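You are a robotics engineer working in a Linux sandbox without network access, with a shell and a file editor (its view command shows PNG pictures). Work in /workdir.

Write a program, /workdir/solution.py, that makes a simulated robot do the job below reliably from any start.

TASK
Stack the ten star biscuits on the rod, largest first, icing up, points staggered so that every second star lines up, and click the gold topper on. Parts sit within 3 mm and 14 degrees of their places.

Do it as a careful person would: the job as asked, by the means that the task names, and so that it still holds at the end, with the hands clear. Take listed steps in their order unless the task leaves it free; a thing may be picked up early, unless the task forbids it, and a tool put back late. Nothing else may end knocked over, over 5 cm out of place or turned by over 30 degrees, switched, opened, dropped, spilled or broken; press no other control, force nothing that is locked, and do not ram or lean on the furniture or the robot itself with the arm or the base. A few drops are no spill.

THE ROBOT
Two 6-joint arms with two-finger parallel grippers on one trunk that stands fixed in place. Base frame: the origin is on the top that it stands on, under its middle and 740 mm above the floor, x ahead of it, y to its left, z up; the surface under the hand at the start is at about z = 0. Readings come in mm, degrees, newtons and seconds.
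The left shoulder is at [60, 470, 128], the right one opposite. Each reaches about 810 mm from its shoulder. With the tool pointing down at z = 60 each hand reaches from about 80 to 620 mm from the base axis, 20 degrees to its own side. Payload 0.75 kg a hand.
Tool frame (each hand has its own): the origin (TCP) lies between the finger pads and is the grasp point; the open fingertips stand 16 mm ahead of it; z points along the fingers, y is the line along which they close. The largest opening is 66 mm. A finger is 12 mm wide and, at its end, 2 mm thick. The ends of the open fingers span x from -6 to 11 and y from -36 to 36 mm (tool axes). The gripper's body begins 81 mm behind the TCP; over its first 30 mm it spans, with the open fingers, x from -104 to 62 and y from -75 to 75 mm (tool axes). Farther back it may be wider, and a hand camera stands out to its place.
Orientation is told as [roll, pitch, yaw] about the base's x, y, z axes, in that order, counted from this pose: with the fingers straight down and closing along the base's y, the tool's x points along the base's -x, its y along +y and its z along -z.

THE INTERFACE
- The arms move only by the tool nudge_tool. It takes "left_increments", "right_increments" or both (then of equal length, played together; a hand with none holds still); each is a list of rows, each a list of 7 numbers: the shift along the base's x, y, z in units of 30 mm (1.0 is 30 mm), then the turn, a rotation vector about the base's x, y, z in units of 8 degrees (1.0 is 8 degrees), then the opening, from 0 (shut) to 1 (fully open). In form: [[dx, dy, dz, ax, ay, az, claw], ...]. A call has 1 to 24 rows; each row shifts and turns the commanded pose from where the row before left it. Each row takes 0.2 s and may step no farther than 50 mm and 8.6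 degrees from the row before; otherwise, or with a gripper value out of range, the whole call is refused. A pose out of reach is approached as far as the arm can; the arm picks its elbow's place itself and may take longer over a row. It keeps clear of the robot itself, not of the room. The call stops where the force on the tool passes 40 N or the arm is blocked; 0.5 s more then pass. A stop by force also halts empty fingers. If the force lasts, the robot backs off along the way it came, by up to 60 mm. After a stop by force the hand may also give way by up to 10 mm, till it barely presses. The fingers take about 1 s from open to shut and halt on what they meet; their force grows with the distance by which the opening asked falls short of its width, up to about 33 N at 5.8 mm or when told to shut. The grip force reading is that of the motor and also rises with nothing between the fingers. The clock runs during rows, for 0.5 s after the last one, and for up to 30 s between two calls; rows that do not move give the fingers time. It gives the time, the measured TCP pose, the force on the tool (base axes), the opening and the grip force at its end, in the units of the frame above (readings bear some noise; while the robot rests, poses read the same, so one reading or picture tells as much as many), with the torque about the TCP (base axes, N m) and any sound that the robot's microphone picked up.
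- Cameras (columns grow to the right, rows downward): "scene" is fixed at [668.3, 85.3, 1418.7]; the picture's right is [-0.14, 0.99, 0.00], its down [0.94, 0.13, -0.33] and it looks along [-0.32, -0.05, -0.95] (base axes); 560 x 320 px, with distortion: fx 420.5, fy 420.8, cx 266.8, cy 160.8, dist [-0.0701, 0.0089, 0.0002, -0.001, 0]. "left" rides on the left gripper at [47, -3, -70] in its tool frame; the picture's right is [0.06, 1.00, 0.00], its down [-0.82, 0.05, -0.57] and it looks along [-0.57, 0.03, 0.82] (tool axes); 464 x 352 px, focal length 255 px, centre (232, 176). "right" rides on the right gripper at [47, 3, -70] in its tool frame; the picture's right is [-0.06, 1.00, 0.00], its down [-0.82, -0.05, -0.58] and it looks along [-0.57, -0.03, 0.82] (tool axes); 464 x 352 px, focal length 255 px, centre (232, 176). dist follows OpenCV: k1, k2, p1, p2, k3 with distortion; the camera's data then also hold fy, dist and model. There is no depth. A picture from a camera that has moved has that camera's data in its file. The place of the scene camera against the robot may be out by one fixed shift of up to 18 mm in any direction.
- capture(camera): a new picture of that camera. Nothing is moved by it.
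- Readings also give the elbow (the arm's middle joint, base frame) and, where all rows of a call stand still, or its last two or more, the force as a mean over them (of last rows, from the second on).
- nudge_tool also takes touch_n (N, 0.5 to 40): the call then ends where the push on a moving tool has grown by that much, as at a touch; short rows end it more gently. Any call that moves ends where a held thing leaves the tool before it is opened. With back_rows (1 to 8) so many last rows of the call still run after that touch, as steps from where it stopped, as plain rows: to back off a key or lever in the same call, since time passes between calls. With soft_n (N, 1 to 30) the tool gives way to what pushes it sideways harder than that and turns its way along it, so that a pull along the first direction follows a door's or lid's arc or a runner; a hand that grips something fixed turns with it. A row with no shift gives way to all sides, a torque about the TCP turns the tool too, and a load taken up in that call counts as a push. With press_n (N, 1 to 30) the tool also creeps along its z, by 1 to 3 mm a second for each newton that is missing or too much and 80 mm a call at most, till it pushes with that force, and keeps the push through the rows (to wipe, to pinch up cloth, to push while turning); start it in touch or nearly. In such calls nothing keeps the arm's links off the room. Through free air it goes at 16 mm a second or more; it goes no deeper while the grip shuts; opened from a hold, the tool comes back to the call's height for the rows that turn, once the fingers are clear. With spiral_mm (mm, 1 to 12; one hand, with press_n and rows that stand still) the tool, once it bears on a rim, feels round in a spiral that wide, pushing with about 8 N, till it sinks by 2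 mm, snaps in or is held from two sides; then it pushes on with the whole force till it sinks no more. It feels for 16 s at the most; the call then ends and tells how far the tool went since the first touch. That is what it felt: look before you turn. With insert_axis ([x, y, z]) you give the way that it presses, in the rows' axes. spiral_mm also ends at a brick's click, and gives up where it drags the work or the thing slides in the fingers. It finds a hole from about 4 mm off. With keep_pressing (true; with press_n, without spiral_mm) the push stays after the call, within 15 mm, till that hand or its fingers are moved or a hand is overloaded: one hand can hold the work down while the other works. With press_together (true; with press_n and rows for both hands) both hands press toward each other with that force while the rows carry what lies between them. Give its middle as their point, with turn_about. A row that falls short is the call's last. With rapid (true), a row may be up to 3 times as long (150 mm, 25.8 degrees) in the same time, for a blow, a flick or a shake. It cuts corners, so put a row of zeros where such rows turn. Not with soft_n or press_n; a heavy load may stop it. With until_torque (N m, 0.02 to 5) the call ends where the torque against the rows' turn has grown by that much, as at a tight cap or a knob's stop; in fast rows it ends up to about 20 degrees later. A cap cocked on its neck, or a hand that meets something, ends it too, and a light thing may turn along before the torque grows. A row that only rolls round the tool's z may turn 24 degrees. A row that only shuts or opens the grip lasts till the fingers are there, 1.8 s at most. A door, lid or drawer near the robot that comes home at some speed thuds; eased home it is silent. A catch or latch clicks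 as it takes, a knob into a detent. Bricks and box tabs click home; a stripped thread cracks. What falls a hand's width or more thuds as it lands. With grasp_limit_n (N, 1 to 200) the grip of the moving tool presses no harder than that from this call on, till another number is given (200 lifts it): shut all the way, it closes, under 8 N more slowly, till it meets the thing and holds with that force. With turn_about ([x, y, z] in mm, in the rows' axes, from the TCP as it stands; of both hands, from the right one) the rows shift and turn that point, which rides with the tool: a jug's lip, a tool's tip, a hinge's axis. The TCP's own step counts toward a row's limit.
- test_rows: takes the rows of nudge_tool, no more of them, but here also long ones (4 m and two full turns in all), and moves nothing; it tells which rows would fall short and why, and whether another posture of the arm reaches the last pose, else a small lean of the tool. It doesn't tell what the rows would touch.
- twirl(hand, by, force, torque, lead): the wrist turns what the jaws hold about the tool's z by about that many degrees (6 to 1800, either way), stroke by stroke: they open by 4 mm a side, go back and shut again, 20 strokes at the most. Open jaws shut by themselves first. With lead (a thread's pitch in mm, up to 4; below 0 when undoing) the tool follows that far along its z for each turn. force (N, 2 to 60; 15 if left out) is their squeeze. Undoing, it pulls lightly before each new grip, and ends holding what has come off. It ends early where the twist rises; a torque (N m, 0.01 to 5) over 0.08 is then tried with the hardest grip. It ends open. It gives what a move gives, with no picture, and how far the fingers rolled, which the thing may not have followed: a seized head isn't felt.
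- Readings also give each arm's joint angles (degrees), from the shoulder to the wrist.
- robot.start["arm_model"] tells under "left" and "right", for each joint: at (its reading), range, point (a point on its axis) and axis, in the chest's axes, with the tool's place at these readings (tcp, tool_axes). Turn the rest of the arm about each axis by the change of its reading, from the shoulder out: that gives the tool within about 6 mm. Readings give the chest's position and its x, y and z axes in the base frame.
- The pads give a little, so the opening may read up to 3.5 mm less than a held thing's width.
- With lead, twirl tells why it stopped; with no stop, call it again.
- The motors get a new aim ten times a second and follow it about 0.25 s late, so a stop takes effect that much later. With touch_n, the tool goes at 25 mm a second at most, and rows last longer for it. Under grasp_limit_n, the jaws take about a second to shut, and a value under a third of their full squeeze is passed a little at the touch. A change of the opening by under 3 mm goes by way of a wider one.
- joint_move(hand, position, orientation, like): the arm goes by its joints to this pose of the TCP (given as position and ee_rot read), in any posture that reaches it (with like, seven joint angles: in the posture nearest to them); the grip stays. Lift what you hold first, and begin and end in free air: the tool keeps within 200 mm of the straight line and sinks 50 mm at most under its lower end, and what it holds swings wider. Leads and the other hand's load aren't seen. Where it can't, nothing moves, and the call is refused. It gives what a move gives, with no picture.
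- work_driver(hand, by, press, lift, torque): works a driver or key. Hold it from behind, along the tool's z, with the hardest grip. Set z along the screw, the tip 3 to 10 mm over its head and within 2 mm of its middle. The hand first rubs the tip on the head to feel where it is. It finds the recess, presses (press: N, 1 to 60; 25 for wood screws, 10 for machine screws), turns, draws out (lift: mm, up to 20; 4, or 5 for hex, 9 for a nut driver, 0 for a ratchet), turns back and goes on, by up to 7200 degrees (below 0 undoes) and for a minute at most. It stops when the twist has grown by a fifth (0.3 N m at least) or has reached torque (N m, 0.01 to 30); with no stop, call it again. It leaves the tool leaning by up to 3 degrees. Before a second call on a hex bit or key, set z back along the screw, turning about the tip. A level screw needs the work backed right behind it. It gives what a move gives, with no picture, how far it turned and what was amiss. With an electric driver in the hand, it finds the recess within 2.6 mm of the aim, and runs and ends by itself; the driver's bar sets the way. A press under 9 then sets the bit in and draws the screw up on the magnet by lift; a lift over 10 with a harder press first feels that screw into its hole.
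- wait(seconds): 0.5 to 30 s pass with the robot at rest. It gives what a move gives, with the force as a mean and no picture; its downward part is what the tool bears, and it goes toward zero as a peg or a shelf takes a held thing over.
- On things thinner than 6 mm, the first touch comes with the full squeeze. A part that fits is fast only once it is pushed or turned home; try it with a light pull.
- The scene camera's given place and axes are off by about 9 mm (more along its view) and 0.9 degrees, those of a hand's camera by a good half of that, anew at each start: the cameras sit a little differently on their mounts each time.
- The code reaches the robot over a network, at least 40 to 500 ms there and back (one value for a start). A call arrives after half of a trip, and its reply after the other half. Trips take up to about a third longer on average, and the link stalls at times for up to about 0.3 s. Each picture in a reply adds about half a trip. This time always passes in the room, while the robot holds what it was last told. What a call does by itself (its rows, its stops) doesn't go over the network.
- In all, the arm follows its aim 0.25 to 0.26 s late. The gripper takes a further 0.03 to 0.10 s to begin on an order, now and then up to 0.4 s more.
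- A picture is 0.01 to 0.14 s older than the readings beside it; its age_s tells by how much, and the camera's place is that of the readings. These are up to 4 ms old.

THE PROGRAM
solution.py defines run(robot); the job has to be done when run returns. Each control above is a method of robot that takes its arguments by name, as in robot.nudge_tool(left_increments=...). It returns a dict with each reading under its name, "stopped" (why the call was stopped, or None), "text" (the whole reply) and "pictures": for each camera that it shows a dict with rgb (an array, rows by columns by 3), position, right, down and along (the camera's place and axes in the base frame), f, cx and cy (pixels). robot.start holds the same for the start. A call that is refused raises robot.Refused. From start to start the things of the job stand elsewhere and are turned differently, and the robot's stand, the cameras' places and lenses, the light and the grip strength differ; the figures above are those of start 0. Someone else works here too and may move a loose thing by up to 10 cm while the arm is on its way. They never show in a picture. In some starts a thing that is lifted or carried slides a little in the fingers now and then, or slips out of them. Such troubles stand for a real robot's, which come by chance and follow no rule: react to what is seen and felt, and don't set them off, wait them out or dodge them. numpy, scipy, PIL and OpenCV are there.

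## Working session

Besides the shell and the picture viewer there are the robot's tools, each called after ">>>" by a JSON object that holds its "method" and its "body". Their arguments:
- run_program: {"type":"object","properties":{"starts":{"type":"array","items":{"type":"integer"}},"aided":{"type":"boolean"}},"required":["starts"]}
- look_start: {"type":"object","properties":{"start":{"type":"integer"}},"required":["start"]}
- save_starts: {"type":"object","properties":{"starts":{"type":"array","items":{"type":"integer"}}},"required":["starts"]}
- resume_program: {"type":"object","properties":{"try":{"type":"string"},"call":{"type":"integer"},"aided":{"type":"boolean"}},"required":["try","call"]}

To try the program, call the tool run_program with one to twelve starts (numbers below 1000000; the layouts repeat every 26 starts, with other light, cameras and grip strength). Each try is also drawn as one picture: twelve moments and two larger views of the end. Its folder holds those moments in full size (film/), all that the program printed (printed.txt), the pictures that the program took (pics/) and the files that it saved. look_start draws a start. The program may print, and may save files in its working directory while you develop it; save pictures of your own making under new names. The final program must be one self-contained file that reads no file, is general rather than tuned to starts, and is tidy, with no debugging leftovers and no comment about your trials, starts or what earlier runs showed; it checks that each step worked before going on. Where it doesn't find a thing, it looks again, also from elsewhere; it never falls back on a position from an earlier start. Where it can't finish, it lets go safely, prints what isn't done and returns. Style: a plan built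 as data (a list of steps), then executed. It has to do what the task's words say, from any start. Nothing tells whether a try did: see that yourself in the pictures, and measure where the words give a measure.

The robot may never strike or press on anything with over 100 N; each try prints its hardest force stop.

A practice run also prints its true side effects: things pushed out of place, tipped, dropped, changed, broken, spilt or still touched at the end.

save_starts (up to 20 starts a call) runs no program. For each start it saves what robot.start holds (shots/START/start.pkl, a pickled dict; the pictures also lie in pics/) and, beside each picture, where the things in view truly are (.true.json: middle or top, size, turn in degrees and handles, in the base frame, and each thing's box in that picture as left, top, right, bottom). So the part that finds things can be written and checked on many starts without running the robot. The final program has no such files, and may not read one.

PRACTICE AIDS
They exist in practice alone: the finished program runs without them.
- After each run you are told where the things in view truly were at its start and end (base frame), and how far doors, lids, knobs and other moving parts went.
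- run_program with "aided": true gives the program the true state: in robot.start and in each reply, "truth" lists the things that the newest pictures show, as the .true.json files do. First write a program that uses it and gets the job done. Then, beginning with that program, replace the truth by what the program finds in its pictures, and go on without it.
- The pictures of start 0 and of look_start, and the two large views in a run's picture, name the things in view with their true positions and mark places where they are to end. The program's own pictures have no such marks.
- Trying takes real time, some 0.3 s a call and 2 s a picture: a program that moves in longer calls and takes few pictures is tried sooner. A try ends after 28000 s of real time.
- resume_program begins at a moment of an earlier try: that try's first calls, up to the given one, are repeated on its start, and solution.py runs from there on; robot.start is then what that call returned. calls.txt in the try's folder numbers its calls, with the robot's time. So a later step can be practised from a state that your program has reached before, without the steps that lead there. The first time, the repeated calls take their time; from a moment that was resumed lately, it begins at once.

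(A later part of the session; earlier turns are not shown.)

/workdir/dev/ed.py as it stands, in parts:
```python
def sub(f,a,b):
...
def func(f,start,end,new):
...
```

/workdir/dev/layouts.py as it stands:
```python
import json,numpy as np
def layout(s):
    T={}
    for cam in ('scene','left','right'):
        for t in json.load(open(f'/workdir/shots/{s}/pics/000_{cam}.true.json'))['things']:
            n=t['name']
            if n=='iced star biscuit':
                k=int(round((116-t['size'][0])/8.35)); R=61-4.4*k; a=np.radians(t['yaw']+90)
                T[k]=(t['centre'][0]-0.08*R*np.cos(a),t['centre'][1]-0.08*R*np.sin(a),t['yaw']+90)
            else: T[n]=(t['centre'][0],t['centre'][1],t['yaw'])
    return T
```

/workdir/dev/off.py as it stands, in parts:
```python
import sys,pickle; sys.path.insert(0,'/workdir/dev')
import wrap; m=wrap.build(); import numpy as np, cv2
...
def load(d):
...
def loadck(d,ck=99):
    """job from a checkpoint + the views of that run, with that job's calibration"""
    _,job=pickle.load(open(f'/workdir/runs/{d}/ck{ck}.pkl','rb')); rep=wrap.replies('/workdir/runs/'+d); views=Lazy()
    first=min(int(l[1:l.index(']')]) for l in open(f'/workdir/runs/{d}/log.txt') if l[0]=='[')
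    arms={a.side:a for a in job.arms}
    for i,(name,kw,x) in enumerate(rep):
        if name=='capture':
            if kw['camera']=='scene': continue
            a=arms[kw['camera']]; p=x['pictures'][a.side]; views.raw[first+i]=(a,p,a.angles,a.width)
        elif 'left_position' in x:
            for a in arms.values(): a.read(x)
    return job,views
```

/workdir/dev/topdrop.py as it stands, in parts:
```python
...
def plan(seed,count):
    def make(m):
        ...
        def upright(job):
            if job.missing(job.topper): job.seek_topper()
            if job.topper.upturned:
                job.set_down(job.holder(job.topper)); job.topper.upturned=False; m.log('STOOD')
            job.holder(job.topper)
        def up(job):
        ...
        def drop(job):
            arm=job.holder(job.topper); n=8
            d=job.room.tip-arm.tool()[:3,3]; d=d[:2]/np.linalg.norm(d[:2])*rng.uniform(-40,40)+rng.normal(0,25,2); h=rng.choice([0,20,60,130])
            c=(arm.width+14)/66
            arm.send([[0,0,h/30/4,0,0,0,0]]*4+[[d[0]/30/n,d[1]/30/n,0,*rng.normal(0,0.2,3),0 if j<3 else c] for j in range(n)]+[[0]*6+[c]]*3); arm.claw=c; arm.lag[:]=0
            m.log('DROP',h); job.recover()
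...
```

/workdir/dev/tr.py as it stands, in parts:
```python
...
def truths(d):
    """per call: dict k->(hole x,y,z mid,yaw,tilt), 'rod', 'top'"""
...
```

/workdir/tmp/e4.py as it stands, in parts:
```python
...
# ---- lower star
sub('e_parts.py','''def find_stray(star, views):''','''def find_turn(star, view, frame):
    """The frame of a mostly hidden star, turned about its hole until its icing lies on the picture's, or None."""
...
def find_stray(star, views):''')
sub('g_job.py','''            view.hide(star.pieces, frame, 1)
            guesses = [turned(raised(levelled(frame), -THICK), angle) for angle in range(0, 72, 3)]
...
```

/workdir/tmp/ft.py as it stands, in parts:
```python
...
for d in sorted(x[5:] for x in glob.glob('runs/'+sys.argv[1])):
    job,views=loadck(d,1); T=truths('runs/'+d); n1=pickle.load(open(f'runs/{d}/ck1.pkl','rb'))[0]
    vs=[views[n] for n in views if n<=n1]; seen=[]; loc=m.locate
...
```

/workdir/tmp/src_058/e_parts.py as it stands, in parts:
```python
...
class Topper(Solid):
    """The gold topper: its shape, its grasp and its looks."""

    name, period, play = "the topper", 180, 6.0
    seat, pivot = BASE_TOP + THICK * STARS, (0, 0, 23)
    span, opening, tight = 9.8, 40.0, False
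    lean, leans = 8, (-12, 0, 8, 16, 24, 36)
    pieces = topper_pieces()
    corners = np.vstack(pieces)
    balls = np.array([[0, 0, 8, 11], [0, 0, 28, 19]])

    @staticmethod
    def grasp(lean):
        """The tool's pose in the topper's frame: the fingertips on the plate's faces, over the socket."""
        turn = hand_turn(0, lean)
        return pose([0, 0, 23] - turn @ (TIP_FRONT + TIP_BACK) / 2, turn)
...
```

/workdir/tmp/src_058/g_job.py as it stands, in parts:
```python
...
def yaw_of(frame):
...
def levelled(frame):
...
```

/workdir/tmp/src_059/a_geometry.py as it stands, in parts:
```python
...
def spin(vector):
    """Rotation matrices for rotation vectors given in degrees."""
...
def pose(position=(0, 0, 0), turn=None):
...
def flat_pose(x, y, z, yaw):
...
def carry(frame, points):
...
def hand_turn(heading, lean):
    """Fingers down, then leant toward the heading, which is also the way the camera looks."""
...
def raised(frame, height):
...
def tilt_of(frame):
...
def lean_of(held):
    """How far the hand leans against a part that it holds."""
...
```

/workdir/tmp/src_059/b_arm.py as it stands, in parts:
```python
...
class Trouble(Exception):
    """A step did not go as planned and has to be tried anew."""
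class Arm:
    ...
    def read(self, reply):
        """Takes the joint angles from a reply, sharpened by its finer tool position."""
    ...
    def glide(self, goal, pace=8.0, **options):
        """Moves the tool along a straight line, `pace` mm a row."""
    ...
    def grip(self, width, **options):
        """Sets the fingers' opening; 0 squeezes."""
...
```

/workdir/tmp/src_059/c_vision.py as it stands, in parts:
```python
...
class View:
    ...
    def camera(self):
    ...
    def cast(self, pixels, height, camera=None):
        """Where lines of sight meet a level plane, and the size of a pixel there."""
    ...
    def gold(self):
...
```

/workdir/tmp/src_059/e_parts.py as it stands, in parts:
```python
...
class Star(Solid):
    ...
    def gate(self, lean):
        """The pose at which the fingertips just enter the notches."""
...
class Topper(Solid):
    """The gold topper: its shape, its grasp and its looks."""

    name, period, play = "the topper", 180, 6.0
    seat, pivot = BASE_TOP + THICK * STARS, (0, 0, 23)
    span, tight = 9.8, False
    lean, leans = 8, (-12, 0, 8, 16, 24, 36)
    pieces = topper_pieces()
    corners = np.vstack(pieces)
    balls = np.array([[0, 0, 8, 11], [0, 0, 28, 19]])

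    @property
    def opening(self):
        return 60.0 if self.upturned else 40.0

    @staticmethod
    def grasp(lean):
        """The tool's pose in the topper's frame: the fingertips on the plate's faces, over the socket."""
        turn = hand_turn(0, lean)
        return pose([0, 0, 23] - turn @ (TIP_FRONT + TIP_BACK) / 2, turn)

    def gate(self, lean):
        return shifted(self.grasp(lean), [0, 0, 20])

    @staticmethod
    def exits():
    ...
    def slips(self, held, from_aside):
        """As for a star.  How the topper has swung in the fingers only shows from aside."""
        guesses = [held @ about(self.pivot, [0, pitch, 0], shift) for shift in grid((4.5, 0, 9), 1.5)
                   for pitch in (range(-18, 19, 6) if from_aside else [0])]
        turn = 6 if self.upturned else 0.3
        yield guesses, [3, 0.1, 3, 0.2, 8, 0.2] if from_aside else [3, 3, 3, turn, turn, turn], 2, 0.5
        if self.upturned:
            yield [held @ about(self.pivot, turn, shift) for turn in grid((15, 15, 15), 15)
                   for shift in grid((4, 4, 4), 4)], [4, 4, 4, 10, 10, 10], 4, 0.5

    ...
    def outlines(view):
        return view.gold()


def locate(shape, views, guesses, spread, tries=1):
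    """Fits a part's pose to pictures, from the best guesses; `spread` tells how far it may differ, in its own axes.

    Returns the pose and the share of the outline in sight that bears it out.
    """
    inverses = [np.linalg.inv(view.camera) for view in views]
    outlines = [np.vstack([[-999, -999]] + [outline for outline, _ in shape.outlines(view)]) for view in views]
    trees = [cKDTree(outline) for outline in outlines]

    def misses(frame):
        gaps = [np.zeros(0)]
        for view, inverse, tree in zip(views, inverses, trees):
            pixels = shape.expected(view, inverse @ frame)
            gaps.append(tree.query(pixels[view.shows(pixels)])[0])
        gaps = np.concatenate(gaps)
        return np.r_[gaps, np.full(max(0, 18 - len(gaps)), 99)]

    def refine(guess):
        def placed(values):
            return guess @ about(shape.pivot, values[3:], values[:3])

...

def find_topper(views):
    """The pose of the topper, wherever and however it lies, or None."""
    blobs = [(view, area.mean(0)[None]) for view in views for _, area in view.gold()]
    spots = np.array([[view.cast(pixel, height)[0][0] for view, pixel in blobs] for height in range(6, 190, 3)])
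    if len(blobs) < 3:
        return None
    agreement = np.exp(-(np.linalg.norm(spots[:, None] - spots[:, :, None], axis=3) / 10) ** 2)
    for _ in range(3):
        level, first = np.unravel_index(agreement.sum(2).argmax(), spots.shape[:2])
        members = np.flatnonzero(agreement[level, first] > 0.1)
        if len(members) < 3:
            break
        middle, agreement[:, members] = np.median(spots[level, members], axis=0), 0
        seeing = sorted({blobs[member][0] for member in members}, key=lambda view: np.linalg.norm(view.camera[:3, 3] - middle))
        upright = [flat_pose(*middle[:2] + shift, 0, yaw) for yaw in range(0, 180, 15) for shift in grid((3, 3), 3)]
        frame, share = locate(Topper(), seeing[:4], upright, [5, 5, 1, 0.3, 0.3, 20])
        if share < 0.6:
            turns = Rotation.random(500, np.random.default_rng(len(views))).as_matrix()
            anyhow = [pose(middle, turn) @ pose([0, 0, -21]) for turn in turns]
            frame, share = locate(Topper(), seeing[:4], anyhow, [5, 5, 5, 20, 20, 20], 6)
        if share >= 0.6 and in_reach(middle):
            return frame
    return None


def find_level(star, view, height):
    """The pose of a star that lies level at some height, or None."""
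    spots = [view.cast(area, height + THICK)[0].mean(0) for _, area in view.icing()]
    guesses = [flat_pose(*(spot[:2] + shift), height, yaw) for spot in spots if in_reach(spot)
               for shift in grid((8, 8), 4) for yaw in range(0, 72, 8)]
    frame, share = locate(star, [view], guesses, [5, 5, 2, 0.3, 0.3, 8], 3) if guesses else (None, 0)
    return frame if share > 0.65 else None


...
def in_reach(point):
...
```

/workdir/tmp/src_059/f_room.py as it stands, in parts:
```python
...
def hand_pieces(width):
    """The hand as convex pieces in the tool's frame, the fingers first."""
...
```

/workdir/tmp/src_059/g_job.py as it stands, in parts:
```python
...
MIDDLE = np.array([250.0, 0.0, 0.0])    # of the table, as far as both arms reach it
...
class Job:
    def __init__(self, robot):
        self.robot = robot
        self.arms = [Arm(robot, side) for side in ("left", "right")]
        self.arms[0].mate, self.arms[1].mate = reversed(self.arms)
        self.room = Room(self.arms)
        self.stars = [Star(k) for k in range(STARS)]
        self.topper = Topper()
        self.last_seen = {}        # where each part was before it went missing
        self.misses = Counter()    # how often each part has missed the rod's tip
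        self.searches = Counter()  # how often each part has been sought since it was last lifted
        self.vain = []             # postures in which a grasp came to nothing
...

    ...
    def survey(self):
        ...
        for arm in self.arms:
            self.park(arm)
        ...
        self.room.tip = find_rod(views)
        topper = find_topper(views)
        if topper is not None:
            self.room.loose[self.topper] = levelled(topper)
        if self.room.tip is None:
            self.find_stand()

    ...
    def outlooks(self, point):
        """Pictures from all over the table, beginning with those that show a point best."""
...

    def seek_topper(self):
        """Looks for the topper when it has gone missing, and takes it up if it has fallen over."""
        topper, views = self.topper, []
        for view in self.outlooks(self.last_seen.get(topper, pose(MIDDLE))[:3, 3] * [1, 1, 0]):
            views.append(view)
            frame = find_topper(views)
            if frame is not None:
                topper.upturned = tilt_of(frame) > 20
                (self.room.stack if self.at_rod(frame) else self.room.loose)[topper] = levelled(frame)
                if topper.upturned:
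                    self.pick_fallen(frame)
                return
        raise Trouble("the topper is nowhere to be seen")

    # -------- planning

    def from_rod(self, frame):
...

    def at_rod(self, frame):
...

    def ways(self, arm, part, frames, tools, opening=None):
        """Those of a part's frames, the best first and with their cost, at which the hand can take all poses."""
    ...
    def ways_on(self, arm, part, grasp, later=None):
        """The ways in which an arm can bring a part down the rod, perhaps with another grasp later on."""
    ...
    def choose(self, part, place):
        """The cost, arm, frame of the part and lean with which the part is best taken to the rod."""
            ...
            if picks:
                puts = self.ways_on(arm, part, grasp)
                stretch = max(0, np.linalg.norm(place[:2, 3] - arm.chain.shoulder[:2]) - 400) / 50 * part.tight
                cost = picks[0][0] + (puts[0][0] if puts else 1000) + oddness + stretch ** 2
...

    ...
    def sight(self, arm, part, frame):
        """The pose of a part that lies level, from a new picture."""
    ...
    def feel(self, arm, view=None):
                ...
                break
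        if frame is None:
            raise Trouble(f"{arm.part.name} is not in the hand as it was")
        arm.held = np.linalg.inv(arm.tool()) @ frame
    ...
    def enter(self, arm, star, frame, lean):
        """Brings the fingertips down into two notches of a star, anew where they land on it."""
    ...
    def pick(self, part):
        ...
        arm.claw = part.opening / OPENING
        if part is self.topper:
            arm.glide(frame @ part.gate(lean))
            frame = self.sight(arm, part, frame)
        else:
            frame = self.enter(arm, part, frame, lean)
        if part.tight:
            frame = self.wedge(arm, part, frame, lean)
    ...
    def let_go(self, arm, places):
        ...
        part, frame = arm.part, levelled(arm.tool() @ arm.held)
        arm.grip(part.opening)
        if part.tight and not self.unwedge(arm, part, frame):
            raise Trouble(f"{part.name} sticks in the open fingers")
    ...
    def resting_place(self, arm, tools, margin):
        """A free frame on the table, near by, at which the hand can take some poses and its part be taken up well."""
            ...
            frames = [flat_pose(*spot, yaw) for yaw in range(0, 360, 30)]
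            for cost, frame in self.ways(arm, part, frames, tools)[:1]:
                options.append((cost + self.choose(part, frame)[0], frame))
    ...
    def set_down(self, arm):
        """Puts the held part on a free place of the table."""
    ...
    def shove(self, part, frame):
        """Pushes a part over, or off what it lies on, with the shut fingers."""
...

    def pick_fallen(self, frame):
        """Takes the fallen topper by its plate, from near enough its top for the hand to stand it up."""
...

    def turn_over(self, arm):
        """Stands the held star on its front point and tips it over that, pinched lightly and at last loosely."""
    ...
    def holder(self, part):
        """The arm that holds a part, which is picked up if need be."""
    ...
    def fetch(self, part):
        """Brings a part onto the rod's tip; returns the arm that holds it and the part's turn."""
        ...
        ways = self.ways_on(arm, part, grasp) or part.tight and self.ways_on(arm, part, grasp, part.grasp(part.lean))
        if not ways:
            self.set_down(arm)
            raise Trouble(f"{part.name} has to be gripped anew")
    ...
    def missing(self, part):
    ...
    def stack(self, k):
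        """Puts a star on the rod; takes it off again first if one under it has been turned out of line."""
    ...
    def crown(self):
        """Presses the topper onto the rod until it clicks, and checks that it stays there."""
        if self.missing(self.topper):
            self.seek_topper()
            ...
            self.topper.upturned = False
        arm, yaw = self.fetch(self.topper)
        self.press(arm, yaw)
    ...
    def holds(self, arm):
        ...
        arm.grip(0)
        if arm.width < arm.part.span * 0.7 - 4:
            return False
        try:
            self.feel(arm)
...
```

```bash
cd /workdir && cat > tmp/e20.py <<'EOF'
import sys; sys.path.insert(0,'dev')
from ed import *
E,G='e_parts.py','g_job.py'
sub(E,"    span, tight = 9.8, False\n","    span, opening, tight = 9.8, 40.0, False\n    swivel = 0.3    # how far it may turn about the upright as the fingers shut\n")
func(E,"    @property\n    def opening","    @staticmethod\n    def grasp","")
func(E,"        turn = 6 if self.upturned","\n    @staticmethod\n    def outlines",
"        yield guesses, [3, 0.1, 3, 0.2, 8, 0.2] if from_aside else [3, 3, 3, 0.3, 0.3, self.swivel], 2, 0.5\n")
sub(E,'''        return view.gold()

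''','''        return view.gold()


class FallenTopper(Topper):
    """The topper as it lies on its face; its frame sits on the table under its middle, with x toward its top."""

    period, pivot, swivel = 360, (12, 0, 6), 6.0
    span, opening = 34.8, 58.0
    lean, leans = -36, (-41, -36, -31, 0, 24)    # at the first three, the hand can stand it up
    topper = pose([-21, 0, 10.4], spin([0, 97, 0]) @ spin([0, 0, 90]))    # where the topper's own frame lies
    balls = np.array([[-13, 0, 9, 11], [7, 0, 0, 19]])

    def __init__(self):
        self.pieces = [carry(self.topper, piece) for piece in Topper.pieces]
        self.corners = np.vstack(self.pieces)

    @staticmethod
    def grasp(lean):
        """The tool's pose with the pads on the plate's two side points."""
        turn = hand_turn(0, lean)
        return pose([12, 0, 11] - turn @ (PINCH - [0, 0, 4.5]), turn)

''')
func(E,"def find_topper","def find_level",'''def find_topper(views, upright, fallen):
    """The topper's shape, of the two given, and its pose, wherever and however it lies; or None for both."""
    blobs = [(view, area.mean(0)[None]) for view in views for _, area in view.gold()]
    if len(blobs) < 3:
        return None, None
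    spots = np.array([[view.cast(pixel, height)[0][0] for view, pixel in blobs] for height in range(6, 190, 3)])
    agreement = np.exp(-(np.linalg.norm(spots[:, None] - spots[:, :, None], axis=3) / 10) ** 2)
    for _ in range(3):
        layer, first = np.unravel_index(agreement.sum(2).argmax(), spots.shape[:2])
        members = np.flatnonzero(agreement[layer, first] > 0.1)
        if len(members) < 3:
            break
        middle, agreement[:, members] = np.median(spots[layer, members], axis=0), 0
        seeing = sorted({blobs[member][0] for member in members},
                        key=lambda view: np.linalg.norm(view.camera[:3, 3] - middle))[:4]
        level = [flat_pose(*middle[:2] + shift, height, yaw)
                 for yaw in range(0, 360, 15) for shift in grid((3, 3), 3) for height in (0, BASE_TOP)]
        anyhow = [pose(middle, turn) @ pose([0, 0, -21])
                  for turn in Rotation.random(500, np.random.default_rng(len(views))).as_matrix()]
        for shape, guesses, spread, tries in ((upright, level, [5, 5, 1, 0.3, 0.3, 20], 1),
                                              (fallen, level, [5, 5, 2, 0.3, 0.3, 20], 3),
                                              (upright, anyhow, [5, 5, 5, 20, 20, 20], 6)):
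            frame, share = locate(shape, seeing, guesses, spread, tries)
            if share > 0.6 and in_reach(middle):
                return shape, frame
    return None, None


''')
sub(G,"self.topper = Topper()","self.topper, self.fallen = Topper(), FallenTopper()")
sub(G,'''        topper = find_topper(views)
        if topper is not None:
            self.room.loose[self.topper] = levelled(topper)
''','''        topper, frame = find_topper(views, self.topper, self.fallen)
        if topper:
            self.room.loose[topper] = levelled(frame)
''')
func(G,"    def seek_topper","    # -------- planning",'''    def seek_topper(self):
        """Looks for the topper when it has gone missing."""
        views = []
        for view in self.outlooks(self.last_seen.get(self.topper, pose(MIDDLE))[:3, 3] * [1, 1, 0]):
            views.append(view)
            topper, frame = find_topper(views, self.topper, self.fallen)
            if topper:
                self.searches[topper] += 1
                if tilt_of(frame) > 20 or self.searches[topper] % 3 == 0:
                    self.shove(topper, frame)
                    raise Trouble("the topper did not lie flat and free")
                (self.room.stack if self.at_rod(frame) else self.room.loose)[topper] = levelled(frame)
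                return
        raise Trouble("the topper is nowhere to be seen")

''')
sub(G,"puts = self.ways_on(arm, part, grasp)\n","puts = [(0, place)] if part is self.fallen else self.ways_on(arm, part, grasp)\n")
sub(G,'''        if frame is None:
            raise Trouble(f"{arm.part.name} is not in the hand''','''        if frame is None or arm.width < arm.part.span * 0.7 - 4:
            raise Trouble(f"{arm.part.name} is not in the hand''')
sub(G,'''        if arm.width < arm.part.span * 0.7 - 4:
            return False
        try:''','''        try:''')
sub(G,'''        if part is self.topper:
            arm.glide(frame @ part.gate(lean))
            frame = self.sight(arm, part, frame)
        else:
            frame = self.enter(arm, part, frame, lean)
''','''        if part in self.stars:
            frame = self.enter(arm, part, frame, lean)
        else:
            arm.glide(frame @ part.gate(lean))
            frame = self.sight(arm, part, frame)
''')
sub(G,"        arm.grip(part.opening)\n        if part.tight and not","        arm.grip(max(part.opening, arm.width + 13))\n        if part.tight and not")
sub(G,"self.ways(arm, part, frames, tools)[:1]:","self.ways(arm, part, frames, tools)[:None if part is self.fallen else 1]:")
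func(G,"    def pick_fallen","    def turn_over",'''    def stand_up(self):
        """Sets the fallen topper on its socket or, if the hand cannot lean that far, lays it down where it can."""
        arm = self.holder(self.fallen)
        if lean_of(arm.held) < self.fallen.lean + 10:
            arm.part, arm.held = self.topper, arm.held @ self.fallen.topper
        self.set_down(arm)

''')
sub(G,"        if not ways:\n            self.set_down(arm)","        if not ways or arm.width > part.span + 15:\n            self.set_down(arm)")
func(G,"        if self.missing(self.topper):","        arm, yaw = self.fetch(self.topper)",'''        if self.missing(self.topper) and self.missing(self.fallen):
            self.seek_topper()
        if self.missing(self.topper):
            self.stand_up()
            raise Trouble("the topper had fallen over")
''')
EOF
python tmp/e20.py && cat > tmp/ft2.py <<'EOF'
"""fallen topper search on run 059"""
import sys,time; sys.path.insert(0,'/workdir/dev')
from off import *
from tr import truths
d=sys.argv[1]
job,views=loadck(d,1); T=truths('runs/'+d); n1=pickle.load(open(f'runs/{d}/ck1.pkl','rb'))[0]
up,fa=m.Topper(),m.FallenTopper()
seen=[]; loc=m.locate
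def spy(*a,**kw):
    r=loc(*a,**kw); seen.append((len(a[1]),round(float(r[1]),2))); return r
m.locate=spy
def show(vs,n):
    for k in range(3 if n>n1 else len(vs),len(vs)+1):
        seen.clear(); t=time.time(); s,f=m.find_topper(vs[:k],up,fa)
        if s: break
    tr=next((T[i]['top'] for i in range(n,min(n+12,len(T))) if 'top' in T[i]),None)
    print(n,k,s and (type(s).__name__[:4],(m.carry(f,[2,0,0]) if s is fa else f[:3,3]).round().tolist(),round(m.yaw_of(f)),round(m.tilt_of(f))),tr,seen,'%.1fs'%(time.time()-t),flush=True)
show([views[n] for n in views if n<=n1],n1-10)
ev=[int(l[1:l.index(']')]) for l in open(f'runs/{d}/log.txt') if 'DROP' in l or 'SHOVED' in l]
for n in ev[:6]:
    show([views[i] for i in views if n+1<i<n+18 and views.raw[i][3]>64],n)
EOF
for s in 133 135 136 137; do (OMP_NUM_THREADS=1 timeout 500 python tmp/ft2.py 059_start$s > tmp/o$s.txt 2>&1 &) ; done; sleep 75; cat tmp/o13[3567].txt | cut -c1-170; nproc
```

```text
42 24 ('Topp', [251.0, -211.0, -0.0], 133, 0) [ 256. -207.   23.  -47.    0.] [(4, 0.96)] 2.5s
62 7 ('Fall', [409.0, -265.0, 1.0], -162, 0) [ 415. -262.    8.  -72.   97.] [(3, 0.45), (3, 0.91)] 4.1s
84 6 ('Fall', [407.0, -232.0, 1.0], -167, 0) [ 412. -228.    8.  -77.   97.] [(3, 0.33), (3, 0.71)] 4.0s
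104 6 ('Fall', [412.0, -195.0, 0.0], -173, 1) [ 419. -191.    8.  -83.   97.] [(3, 0.31), (3, 0.79)] 4.0s
185 3 ('Fall', [465.0, -132.0, -1.0], 45, 0) [ 469. -129.    8.  135.   97.] [(3, 0.37), (3, 0.99)] 4.2s
201 4 ('Fall', [465.0, -134.0, -1.0], 46, 0) [ 470. -130.    8.  135.   97.] [(3, 0.28), (3, 0.92)] 3.5s
217 4 ('Fall', [466.0, -134.0, 0.0], 46, 0) [ 470. -131.    8.  136.   97.] [(3, 0.36), (3, 0.86)] 2.6s
42 24 ('Topp', [193.0, -269.0, 0.0], -83, 0) [ 194. -271.   23.   97.    0.] [(4, 1.0)] 2.7s
61 3 ('Topp', [181.0, -279.0, 2.0], -82, 0) [ 183. -281.   23.   97.    0.] [(3, 0.56), (3, 0.35), (3, 1.0)] 6.9s
81 7 None [ 192. -282.   23.  103.    0.] [] 0.0s
111 3 ('Fall', [157.0, -264.0, 5.0], 151, 0) [ 159. -266.    8.   60.   97.] [(3, 0.21), (3, 0.81)] 4.1s
149 3 ('Fall', [194.0, -272.0, 4.0], -50, 0) [ 196. -273.    8. -140.   97.] [(3, 0.44), (3, 0.99)] 4.1s
176 3 ('Fall', [195.0, -272.0, 6.0], -49, 0) [ 196. -273.    8. -140.   97.] [(3, 0.44), (3, 0.89)] 4.1s
42 24 ('Topp', [93.0, 179.0, 1.0], 160, 0) [ 86. 180.  23. 160.   0.] [(4, 0.98)] 2.7s
61 3 ('Fall', [-57.0, 151.0, 3.0], -154, 1) [-65. 151.   8. -65.  97.] [(3, 0.44), (3, 0.97)] 4.1s
160 3 ('Fall', [-13.0, 123.0, 4.0], -174, 0) [-20. 124.   8. -84.  97.] [(3, 0.45), (3, 0.99)] 3.9s
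196 3 ('Fall', [152.0, 139.0, 4.0], -48, 0) [ 146.  140.    8. -138.   97.] [(3, 0.42), (3, 0.99)] 4.0s
210 3 ('Fall', [181.0, 115.0, 1.0], -23, 0) [ 174.  115.    8. -113.   97.] [(3, 0.34), (3, 0.99)] 4.1s
224 3 ('Fall', [159.0, 89.0, 3.0], -38, 0) [ 152.   89.    8. -128.   97.] [(3, 0.46), (3, 1.0)] 3.9s
238 3 ('Fall', [158.0, 55.0, 2.0], -33, 0) [ 151.   55.    8. -123.   97.] [(3, 0.34), (3, 0.99)] 3.1s
42 24 ('Topp', [221.0, 416.0, 2.0], -59, 0) [216. 417.  23. 121.   0.] [(4, 0.99)] 2.7s
62 3 ('Fall', [223.0, 343.0, 3.0], -22, 0) [ 218.  344.    8. -111.   97.] [(3, 0.37), (3, 0.93)] 4.1s
99 3 ('Fall', [260.0, 317.0, 2.0], 143, 0) [255. 318.   8.  53.  97.] [(3, 0.46), (3, 0.83)] 4.1s
116 6 ('Fall', [247.0, 254.0, 2.0], 98, 0) [242. 254.   8.   8.  97.] [(3, 0.37), (3, 0.93)] 4.1s
216 6 ('Fall', [206.0, 189.0, 2.0], -131, 0) [201. 190.   8. -41.  97.] [(3, 0.29), (3, 0.88)] 4.0s
271 3 ('Fall', [185.0, 172.0, 3.0], -176, 0) [181. 172.   8. -86.  97.] [(3, 0.45), (3, 0.95)] 3.5s
399 3 ('Fall', [161.0, 185.0, 6.0], 174, 0) [157. 186.   8.  84.  97.] [(3, 0.35), (3, 0.88)] 2.7s
2
```

```bash
cd /workdir && python - <<'EOF'
s=open('dev/topdrop.py').read()
a=s.index("            if job.missing(job.topper): job.seek"); b=s.index("            job.holder(job.topper)\n        def up")
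s=s[:a]+'''            if job.missing(job.topper) and job.missing(job.fallen): job.seek_topper()
            if job.missing(job.topper):
                job.stand_up(); raise m.Trouble('stood' if job.missing(job.fallen) else 'relaid')
'''+s[b:]
s=s.replace("h=rng.choice([0,20,60,130])","h=rng.choice([20,60,130])").replace("rng.normal(0,0.2,3)","rng.normal(0,0.3,3).clip(-.6,.6)")
open('dev/topdrop.py','w').write(s)
EOF
cat > tmp/dry2.py <<'EOF'
import sys,time; sys.path.insert(0,'/workdir/dev')
from off import *
job,views=loadck('059_start137',1); job.topper,job.fallen=m.Topper(),m.FallenTopper(); job.room.loose={}
for k,s in enumerate(job.stars): job.room.stack[s]=m.flat_pose(*job.room.tip[:2],s.seat,36*k)
print(job.room.tip)
for x,y in ((250,-20),(190,100),(600,-300),(120,-100),(400,200)):
    out=[]
    for yaw in range(0,360,45):
        c,a,f,l=job.choose(job.fallen,m.flat_pose(x,y,0,yaw)); out.append('%s%s/%.0f'%(a and a.side[0],l,c))
    print(x,y,out)
for lean in (-41,-31,0):
    arm=job.arms[0]; arm.part,arm.held=job.fallen,np.linalg.inv(job.fallen.grasp(lean)); print(m.lean_of(arm.held))
    if lean<-20: arm.part,arm.held=job.topper,arm.held@job.fallen.topper
    g=np.linalg.inv(arm.held); t=time.time(); f=job.resting_place(arm,[g,m.raised(g,45)],15)
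    print(f[:3,3],m.yaw_of(f),job.choose(arm.part,f)[::3],time.time()-t,'lowest',[m.carry(f@g,p)[:,2].min().round(1) for p in m.hand_pieces(40)],[m.carry(job.fallen.grasp(lean),p)[:,2].min().round(1) for p in m.hand_pieces(40)])
EOF
timeout 300 python tmp/dry2.py | sed 's/np.float64//g'
```

```text
[299.31 103.89 153.31]
250 -20 ['r-36/4', 'r24/57', 'r24/57', 'r-36/4', 'r-31/7', 'r-41/5', 'r-41/4', 'r-36/2']
190 100 ['l24/59', 'r24/65', 'l-36/11', 'l-41/4', 'l-36/1', 'l0/21', 'l-36/3', 'l24/65']
600 -300 ['r24/56', 'r24/57', 'r0/23', 'r-36/2', 'r-36/6', 'r-41/4', 'r-36/2', 'r0/24']
120 -100 ['r-36/1', 'r-36/0', 'r0/22', 'r24/58', 'r0/23', 'r-41/2', 'r-31/11', 'r-36/2']
400 200 ['l-36/0', 'l-36/1', 'l-36/2', 'l-31/11', 'l0/26', 'l24/60', 'l0/21', 'l-31/0']
-40.99999999999999
[340. 360.   0.] 150.0 ((0.05493370698806357), 8) 0.22250723838806152 lowest [(24.2), (24.2), (61.2), (32.4), (135.8), (75.5)] [(1.9), (1.9), (51.4), (99.9), (17.9), (78.0)]
-31.0
[340. 360.   0.] 150.0 ((0.05493370698806357), 8) 0.5170447826385498 lowest [(25.0), (25.0), (45.0), (14.1), (118.2), (54.4)] [(1.8), (1.8), (66.9), (101.3), (42.2), (95.7)]
-0.0
[340. 360.   0.] -30.00000000000003 ((0.015576227418160227), -36) 0.16416335105895996 lowest [(3.3), (3.3), (102.5), (88.5), (108.5), (132.5)] [(3.3), (3.3), (102.5), (88.5), (108.5), (132.5)]
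```

```bash
cd /workdir && sed -i 's/lean, leans = -36, (-41, -36, -31, 0, 24)/lean, leans = -37, (-41, -37, -33, 0, 24)/' src/e_parts.py && df -h /workdir | tail -1
```

```text
/dev/vda        252G  6.2G   75G   8% /
```

>>> {"method": "run_program", "body": {"starts": [133,135,136,137,139,140], "aided": true}}

```text
start 133: the program ran to its end; ended at 502 s after 279 calls; force stops 0; side effects: st top is still touched; picture: runs/060_start133/film.png
truly, at the start (base frame, mm): biscuit tree stand middle [185.0, 23.0, 77.0], turned 35.0 degrees; iced star biscuit middle [116.0, -271.0, 6.0], turned -100.0 degrees; iced star biscuit middle [321.0, 460.0, 6.0], turned -76.0 degrees; iced star biscuit middle [446.0, 295.0, 6.0], turned -125.0 degrees; iced star biscuit middle [521.0, -113.0, 6.0], turned -3.0 degrees; iced star biscuit middle [265.0, 264.0, 6.0], turned -176.0 degrees; iced star biscuit middle [346.0, -169.0, 6.0], turned -139.0 degrees; iced star biscuit middle [512.0, 56.0, 6.0], turned 71.0 degrees; iced star biscuit middle [282.0, -407.0, 6.0], turned -112.0 degrees; iced star biscuit middle [400.0, -65.0, 6.0], turned -21.0 degrees; iced star biscuit middle [403.0, -312.0, 6.0], turned 47.0 degrees; star topper middle [256.0, -207.0, 23.0], turned -47.0 degrees
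truly, at the end (base frame, mm): biscuit tree stand middle [185.0, 23.0, 77.0], turned 35.0 degrees; iced star biscuit middle [116.0, -271.0, 6.0], turned -100.0 degrees; iced star biscuit middle [321.0, 460.0, 6.0], turned -76.0 degrees; iced star biscuit middle [446.0, 295.0, 6.0], turned -125.0 degrees; iced star biscuit middle [521.0, -113.0, 6.0], turned -3.0 degrees; iced star biscuit middle [265.0, 264.0, 6.0], turned -176.0 degrees; iced star biscuit middle [346.0, -169.0, 6.0], turned -139.0 degrees; iced star biscuit middle [512.0, 56.0, 6.0], turned 71.0 degrees; iced star biscuit middle [282.0, -407.0, 6.0], turned -112.0 degrees; iced star biscuit middle [400.0, -65.0, 6.0], turned -21.0 degrees; iced star biscuit middle [403.0, -312.0, 6.0], turned 47.0 degrees; star topper middle [465.0, -234.0, 70.0], turned -147.0 degrees
64 the topper is not in the hand as it was
96 stood
110 the topper is not in the hand as it was
140 stood
154 the topper is not in the hand as it was
161 no arm reaches the topper

start 135: the program ran to its end; ended at 385 s after 203 calls; force stops 0; side effects: st top is still touched; picture: runs/060_start135/film.png
truly, at the start (base frame, mm): biscuit tree stand middle [198.0, -62.0, 77.0], turned -96.0 degrees; iced star biscuit middle [238.0, -452.0, 6.0], turned -41.0 degrees; iced star biscuit middle [180.0, 109.0, 6.0], turned 123.0 degrees; iced star biscuit middle [250.0, 403.0, 6.0], turned 71.0 degrees; iced star biscuit middle [510.0, -118.0, 6.0], turned 151.0 degrees; iced star biscuit middle [55.0, 270.0, 6.0], turned 42.0 degrees; iced star biscuit middle [370.0, -141.0, 6.0], turned 149.0 degrees; iced star biscuit middle [451.0, 68.0, 6.0], turned 48.0 degrees; iced star biscuit middle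 [438.0, -290.0, 6.0], turned -116.0 degrees; iced star biscuit middle [326.0, 232.0, 6.0], turned 26.0 degrees; iced star biscuit middle [319.0, 66.0, 6.0], turned -96.0 degrees; star topper middle [194.0, -271.0, 23.0], turned 97.0 degrees
truly, at the end (base frame, mm): biscuit tree stand middle [198.0, -62.0, 77.0], turned -96.0 degrees; iced star biscuit middle [238.0, -452.0, 6.0], turned -41.0 degrees; iced star biscuit middle [180.0, 109.0, 6.0], turned 123.0 degrees; iced star biscuit middle [250.0, 403.0, 6.0], turned 71.0 degrees; iced star biscuit middle [510.0, -118.0, 6.0], turned 151.0 degrees; iced star biscuit middle [55.0, 270.0, 6.0], turned 42.0 degrees; iced star biscuit middle [370.0, -141.0, 6.0], turned 149.0 degrees; iced star biscuit middle [451.0, 68.0, 6.0], turned 48.0 degrees; iced star biscuit middle [438.0, -290.0, 6.0], turned -116.0 degrees; iced star biscuit middle [326.0, 232.0, 6.0], turned 26.0 degrees; iced star biscuit middle [319.0, 66.0, 6.0], turned -96.0 degrees; star topper middle [383.0, -246.0, 67.0], turned 56.0 degrees
64 the topper is not in the hand as it was
85 the topper is not in the hand as it was
116 the topper is not in the hand as it was
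142 stood
157 the topper is not in the hand as it was
191 stood

start 136: the program ran to its end; ended at 644 s after 339 calls; force stops 0; side effects: st top is still touched; picture: runs/060_start136/film.png
truly, at the start (base frame, mm): biscuit tree stand middle [251.0, 28.0, 77.0], turned -54.0 degrees; iced star biscuit middle [39.0, -306.0, 6.0], turned 106.0 degrees; iced star biscuit middle [324.0, 225.0, 6.0], turned -177.0 degrees; iced star biscuit middle [501.0, 98.0, 6.0], turned 45.0 degrees; iced star biscuit middle [274.0, -176.0, 6.0], turned 126.0 degrees; iced star biscuit middle [177.0, 345.0, 6.0], turned -84.0 degrees; iced star biscuit middle [448.0, -322.0, 6.0], turned -67.0 degrees; iced star biscuit middle [406.0, -105.0, 6.0], turned 98.0 degrees; iced star biscuit middle [221.0, -473.0, 6.0], turned -95.0 degrees; iced star biscuit middle [214.0, 220.0, 6.0], turned -116.0 degrees; iced star biscuit middle [91.0, -18.0, 6.0], turned -98.0 degrees; star topper middle [86.0, 180.0, 23.0], turned 160.0 degrees
truly, at the end (base frame, mm): biscuit tree stand middle [251.0, 28.0, 77.0], turned -54.0 degrees; iced star biscuit middle [39.0, -306.0, 6.0], turned 106.0 degrees; iced star biscuit middle [324.0, 225.0, 6.0], turned -177.0 degrees; iced star biscuit middle [501.0, 98.0, 6.0], turned 45.0 degrees; iced star biscuit middle [274.0, -176.0, 6.0], turned 126.0 degrees; iced star biscuit middle [177.0, 345.0, 6.0], turned -84.0 degrees; iced star biscuit middle [448.0, -322.0, 6.0], turned -67.0 degrees; iced star biscuit middle [406.0, -105.0, 6.0], turned 98.0 degrees; iced star biscuit middle [221.0, -473.0, 6.0], turned -95.0 degrees; iced star biscuit middle [91.0, -18.0, 6.0], turned -98.0 degrees; star topper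 middle [148.0, 71.0, 68.0], turned -71.0 degrees
64 the topper is not in the hand as it was
77 the topper did not lie flat and free
101 relaid
120 stood
135 the topper is not in the hand as it was
148 the topper did not lie flat and free

start 137: the program ran to its end; ended at 817 s after 414 calls; force stops 0; side effects: none; picture: runs/060_start137/film.png
truly, at the start (base frame, mm): biscuit tree stand middle [293.0, 105.0, 77.0], turned -4.0 degrees; iced star biscuit middle [175.0, -209.0, 6.0], turned 14.0 degrees; iced star biscuit middle [64.0, 208.0, 6.0], turned -99.0 degrees; iced star biscuit middle [472.0, 367.0, 6.0], turned -144.0 degrees; iced star biscuit middle [530.0, -104.0, 6.0], turned 111.0 degrees; iced star biscuit middle [301.0, 340.0, 6.0], turned 109.0 degrees; iced star biscuit middle [347.0, -61.0, 6.0], turned -151.0 degrees; iced star biscuit middle [435.0, 65.0, 6.0], turned 10.0 degrees; iced star biscuit middle [348.0, -167.0, 6.0], turned -81.0 degrees; iced star biscuit middle [463.0, 246.0, 6.0], turned -124.0 degrees; iced star biscuit middle [567.0, -201.0, 6.0], turned -1.0 degrees; star topper middle [216.0, 417.0, 23.0], turned 121.0 degrees
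truly, at the end (base frame, mm): biscuit tree stand middle [293.0, 105.0, 77.0], turned -4.0 degrees; iced star biscuit middle [175.0, -209.0, 6.0], turned 14.0 degrees; iced star biscuit middle [64.0, 208.0, 6.0], turned -99.0 degrees; iced star biscuit middle [472.0, 367.0, 6.0], turned -144.0 degrees; iced star biscuit middle [530.0, -104.0, 6.0], turned 111.0 degrees; iced star biscuit middle [301.0, 340.0, 6.0], turned 109.0 degrees; iced star biscuit middle [347.0, -61.0, 6.0], turned -151.0 degrees; iced star biscuit middle [435.0, 65.0, 6.0], turned 10.0 degrees; iced star biscuit middle [348.0, -167.0, 6.0], turned -81.0 degrees; iced star biscuit middle [463.0, 246.0, 6.0], turned -124.0 degrees; iced star biscuit middle [567.0, -201.0, 6.0], turned -1.0 degrees; star topper middle [165.0, 389.0, 15.0], turned -54.0 degrees
64 the topper is not in the hand as it was
79 the topper did not lie flat and free
89 the topper is not where it was
99 the topper is not where it was
113 the topper did not lie flat and free
130 the topper did not lie flat and free
gave up at upright [] Trouble('the topper did not lie flat and free')

start 139: the program ran to its end; ended at 586 s after 336 calls; force stops 0; side effects: st top is still touched; picture: runs/060_start139/film.png
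truly, at the start (base frame, mm): biscuit tree stand middle [243.0, 57.0, 77.0], turned 0.0 degrees; iced star biscuit middle [146.0, -314.0, 6.0], turned 0.0 degrees; iced star biscuit middle [233.0, 239.0, 6.0], turned 16.0 degrees; iced star biscuit middle [437.0, 276.0, 6.0], turned 96.0 degrees; iced star biscuit middle [390.0, -49.0, 6.0], turned -174.0 degrees; iced star biscuit middle [259.0, 400.0, 6.0], turned -179.0 degrees; iced star biscuit middle [118.0, -82.0, 6.0], turned 156.0 degrees; iced star biscuit middle [261.0, -142.0, 6.0], turned 177.0 degrees; iced star biscuit middle [444.0, -223.0, 6.0], turned 6.0 degrees; iced star biscuit middle [396.0, 47.0, 6.0], turned -5.0 degrees; iced star biscuit middle [131.0, -200.0, 6.0], turned -23.0 degrees; star topper middle [86.0, 151.0, 23.0], turned 80.0 degrees
truly, at the end (base frame, mm): biscuit tree stand middle [243.0, 57.0, 77.0], turned 0.0 degrees; iced star biscuit middle [146.0, -314.0, 6.0], turned 0.0 degrees; iced star biscuit middle [233.0, 239.0, 6.0], turned 16.0 degrees; iced star biscuit middle [437.0, 276.0, 6.0], turned 96.0 degrees; iced star biscuit middle [390.0, -49.0, 6.0], turned -174.0 degrees; iced star biscuit middle [259.0, 400.0, 6.0], turned -179.0 degrees; iced star biscuit middle [118.0, -82.0, 6.0], turned 156.0 degrees; iced star biscuit middle [261.0, -142.0, 6.0], turned 177.0 degrees; iced star biscuit middle [444.0, -223.0, 6.0], turned 6.0 degrees; iced star biscuit middle [396.0, 47.0, 6.0], turned -5.0 degrees; iced star biscuit middle [131.0, -200.0, 6.0], turned -23.0 degrees; star topper middle [101.0, 203.0, 68.0], turned 123.0 degrees
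64 the topper is not in the hand as it was
88 stood
103 the topper is not in the hand as it was
129 stood
144 the topper is not in the hand as it was
170 relaid

start 140: the program ran to its end; ended at 695 s after 404 calls; force stops 0; side effects: st top is still touched; picture: runs/060_start140/film.png
truly, at the start (base frame, mm): biscuit tree stand middle [264.0, -29.0, 77.0], turned -92.0 degrees; iced star biscuit middle [53.0, -279.0, 6.0], turned 133.0 degrees; iced star biscuit middle [182.0, 195.0, 6.0], turned -71.0 degrees; iced star biscuit middle [417.0, 314.0, 6.0], turned -8.0 degrees; iced star biscuit middle [470.0, -211.0, 6.0], turned 51.0 degrees; iced star biscuit middle [224.0, 342.0, 6.0], turned 174.0 degrees; iced star biscuit middle [550.0, -20.0, 6.0], turned -14.0 degrees; iced star biscuit middle [396.0, -34.0, 6.0], turned 83.0 degrees; iced star biscuit middle [376.0, -326.0, 6.0], turned 14.0 degrees; iced star biscuit middle [378.0, 99.0, 6.0], turned -58.0 degrees; iced star biscuit middle [279.0, -170.0, 6.0], turned -81.0 degrees; star topper middle [248.0, -230.0, 23.0], turned 115.0 degrees
truly, at the end (base frame, mm): biscuit tree stand middle [264.0, -29.0, 77.0], turned -92.0 degrees; iced star biscuit middle [53.0, -279.0, 6.0], turned 133.0 degrees; iced star biscuit middle [182.0, 195.0, 6.0], turned -71.0 degrees; iced star biscuit middle [417.0, 314.0, 6.0], turned -8.0 degrees; iced star biscuit middle [470.0, -211.0, 6.0], turned 51.0 degrees; iced star biscuit middle [224.0, 342.0, 6.0], turned 174.0 degrees; iced star biscuit middle [550.0, -20.0, 6.0], turned -14.0 degrees; iced star biscuit middle [396.0, -34.0, 6.0], turned 83.0 degrees; iced star biscuit middle [376.0, -326.0, 6.0], turned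 14.0 degrees; iced star biscuit middle [378.0, 99.0, 6.0], turned -58.0 degrees; iced star biscuit middle [279.0, -170.0, 6.0], turned -81.0 degrees; star topper middle [339.0, -197.0, 70.0], turned 62.0 degrees
64 the topper is not in the hand as it was
91 relaid
109 stood
123 the topper is not in the hand as it was
144 no arm reaches the topper
162 no arm reaches the topper
```

```bash
cd /workdir && timeout 300 python tmp/rec.py 060 | grep -v "did not lie" | sed 's/the topper//; s/is not in the hand as it was/gone/' | cut -c1-80 | tr -s ' ' | tr '\n' ';' | sed 's/runs/\nruns/g'
```

```text
runs/060_start133; [62] DROP 130 | 401 -201 8 97; [64] gone | 401 -201 8 97; [96] stood | 386 -235 23 0; [108] DROP 60 | 423 -99 8 97; [110] gone | 423 -99 8 97; [140] stood | 426 -155 23 0; [152] DROP 130 | 641 -168 8 97; [154] gone | 641 -168 8 97; [161] no arm reaches | 641 -168 8 97; [167] no arm reaches | 641 -168 8 97; [179] SHOVED [622. -164. 4.] | 623 -148 8 97; [203] relaid | 506 -233 8 97; [221] stood | 504 -195 23 0; [234] DROP 60 | 496 -222 8 97; [236] gone | 496 -222 8 97; [267] stood | 465 -236 23 0;
runs/060_start135; [62] DROP 20 | 186 -280 23 0; [64] gone | 186 -280 23 0; [83] DROP 130 | 190 -284 23 0; [85] gone | 190 -284 23 0; [114] DROP 60 | 226 -261 8 97; [116] gone | 226 -261 8 97; [142] stood | 262 -242 23 0; [155] DROP 20 | 370 -255 8 97; [157] gone | 370 -255 8 97; [191] stood | 382 -244 23 0;
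runs/060_start136; [62] DROP 130 | 46 141 8 97; [64] gone | 46 141 8 97; [77] SHOVED [71. 138. 21.] | 46 141 8 97; [101] relaid | 93 118 8 97; [120] stood | 91 80 23 0; [133] DROP 130 | 178 -55 15 75; [135] gone | 178 -55 15 75; [148] SHOVED [204. -69. 15.] | 204 -51 8 97; [165] no arm reaches | 204 -51 8 97; [177] no arm reaches | 204 -51 8 97; [197] SHOVED [196. -61. 7.] | 172 -65 8 97; [227] stood | 172 -79 23 0; [242] DROP 60 | 241 37 37 75; [244] gone | 241 37 37 75; [278] SHOVED [159. 41. 38.] | 221 46 30 97; [304] stood | 129 80 23 0; [317] DROP 130 | 148 71 23 0; [319] gone | 148 71 23 0;
runs/060_start137; [62] DROP 130 | 228 368 15 75; [64] gone | 228 368 15 75; [79] SHOVED [229. 354. 17.] | 231 342 15 73; [89] is not where it was | 231 342 15 73; [113] SHOVED [224. 330. 17.] | 221 331 8 97; [130] SHOVED [223. 317. 8.] | 220 288 8 97; [156] stood | 257 281 23 0; [169] DROP 20 | 165 389 15 75; [171] gone | 165 389 15 75; [193] SHOVED [150. 328. 17.] | 165 389 15 75; [210] SHOVED [150. 328. 17.] | 165 389 15 75; [227] SHOVED [150. 328. 17.] | 165 389 15 75; [244] SHOVED [150. 328. 17.] | 165 389 15 75; [261] SHOVED [150. 327. 17.] | 165 389 15 75; [278] SHOVED [150. 328. 16.] | 165 389 15 75; [295] SHOVED [150. 327. 18.] | 165 389 15 75; [312] SHOVED [150. 328. 16.] | 165 389 15 75; [329] SHOVED [150. 328. 16.] | 165 389 15 75; [346] SHOVED [150. 328. 16.] | 165 389 15 75; [363] SHOVED [150. 328. 17.] | 165 389 15 75; [380] SHOVED [150. 328. 17.] | 165 389 15 75; [397] SHOVED [150. 327. 17.] | 165 389 15 75; [414] SHOVED [150. 328. 16.] | 165 389 15 75;
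runs/060_start139; [62] DROP 130 | 97 143 8 97; [64] gone | 97 143 8 97; [88] stood | 105 163 23 0; [101] DROP 20 | 137 291 8 97; [103] gone | 137 291 8 97; [129] stood | 107 244 23 0; [142] DROP 60 | 116 270 8 97; [144] gone | 116 270 8 97; [170] relaid | 140 282 8 97; [189] stood | 105 242 23 0; [202] DROP 130 | 6 323 8 97; [204] gone | 6 323 8 97; [221] gone | 6 323 8 97; [259] SHOVED [10. 309. 6.] | 6 323 8 97; [277] gone | 6 323 8 97; [305] relaid | 100 245 8 97; [324] stood | 101 202 23 0;
runs/060_start140; [62] DROP 60 | 277 -125 8 97; [64] gone | 277 -125 8 97; [91] relaid | 336 -115 8 97; [109] stood | 332 -116 23 0; [121] DROP 20 | 278 -126 8 97; [123] gone | 278 -126 8 97; [144] no arm reaches | 278 -126 8 97; [162] no arm reaches | 278 -126 8 97; [186] SHOVED [325. -122. 7.] | 339 -111 8 97; [216] relaid | 342 -123 8 97; [233] stood | 383 -112 23 0; [244] DROP 60 | 384 -39 17 90; [246] gone | 384 -39 17 90; [274] relaid | 379 -120 8 97; [292] stood | 369 -120 23 0; [305] DROP 60 | 371 -202 8 97; [307] gone | 371 -202 8 97; [323] no arm reaches | 371 -202 8 97; [337] no arm reaches | 371 -202 8 97; [358] SHOVED [368. -187. 6.] | 359 -170 8 97; [392] stood | 339 -197 23 0;
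```

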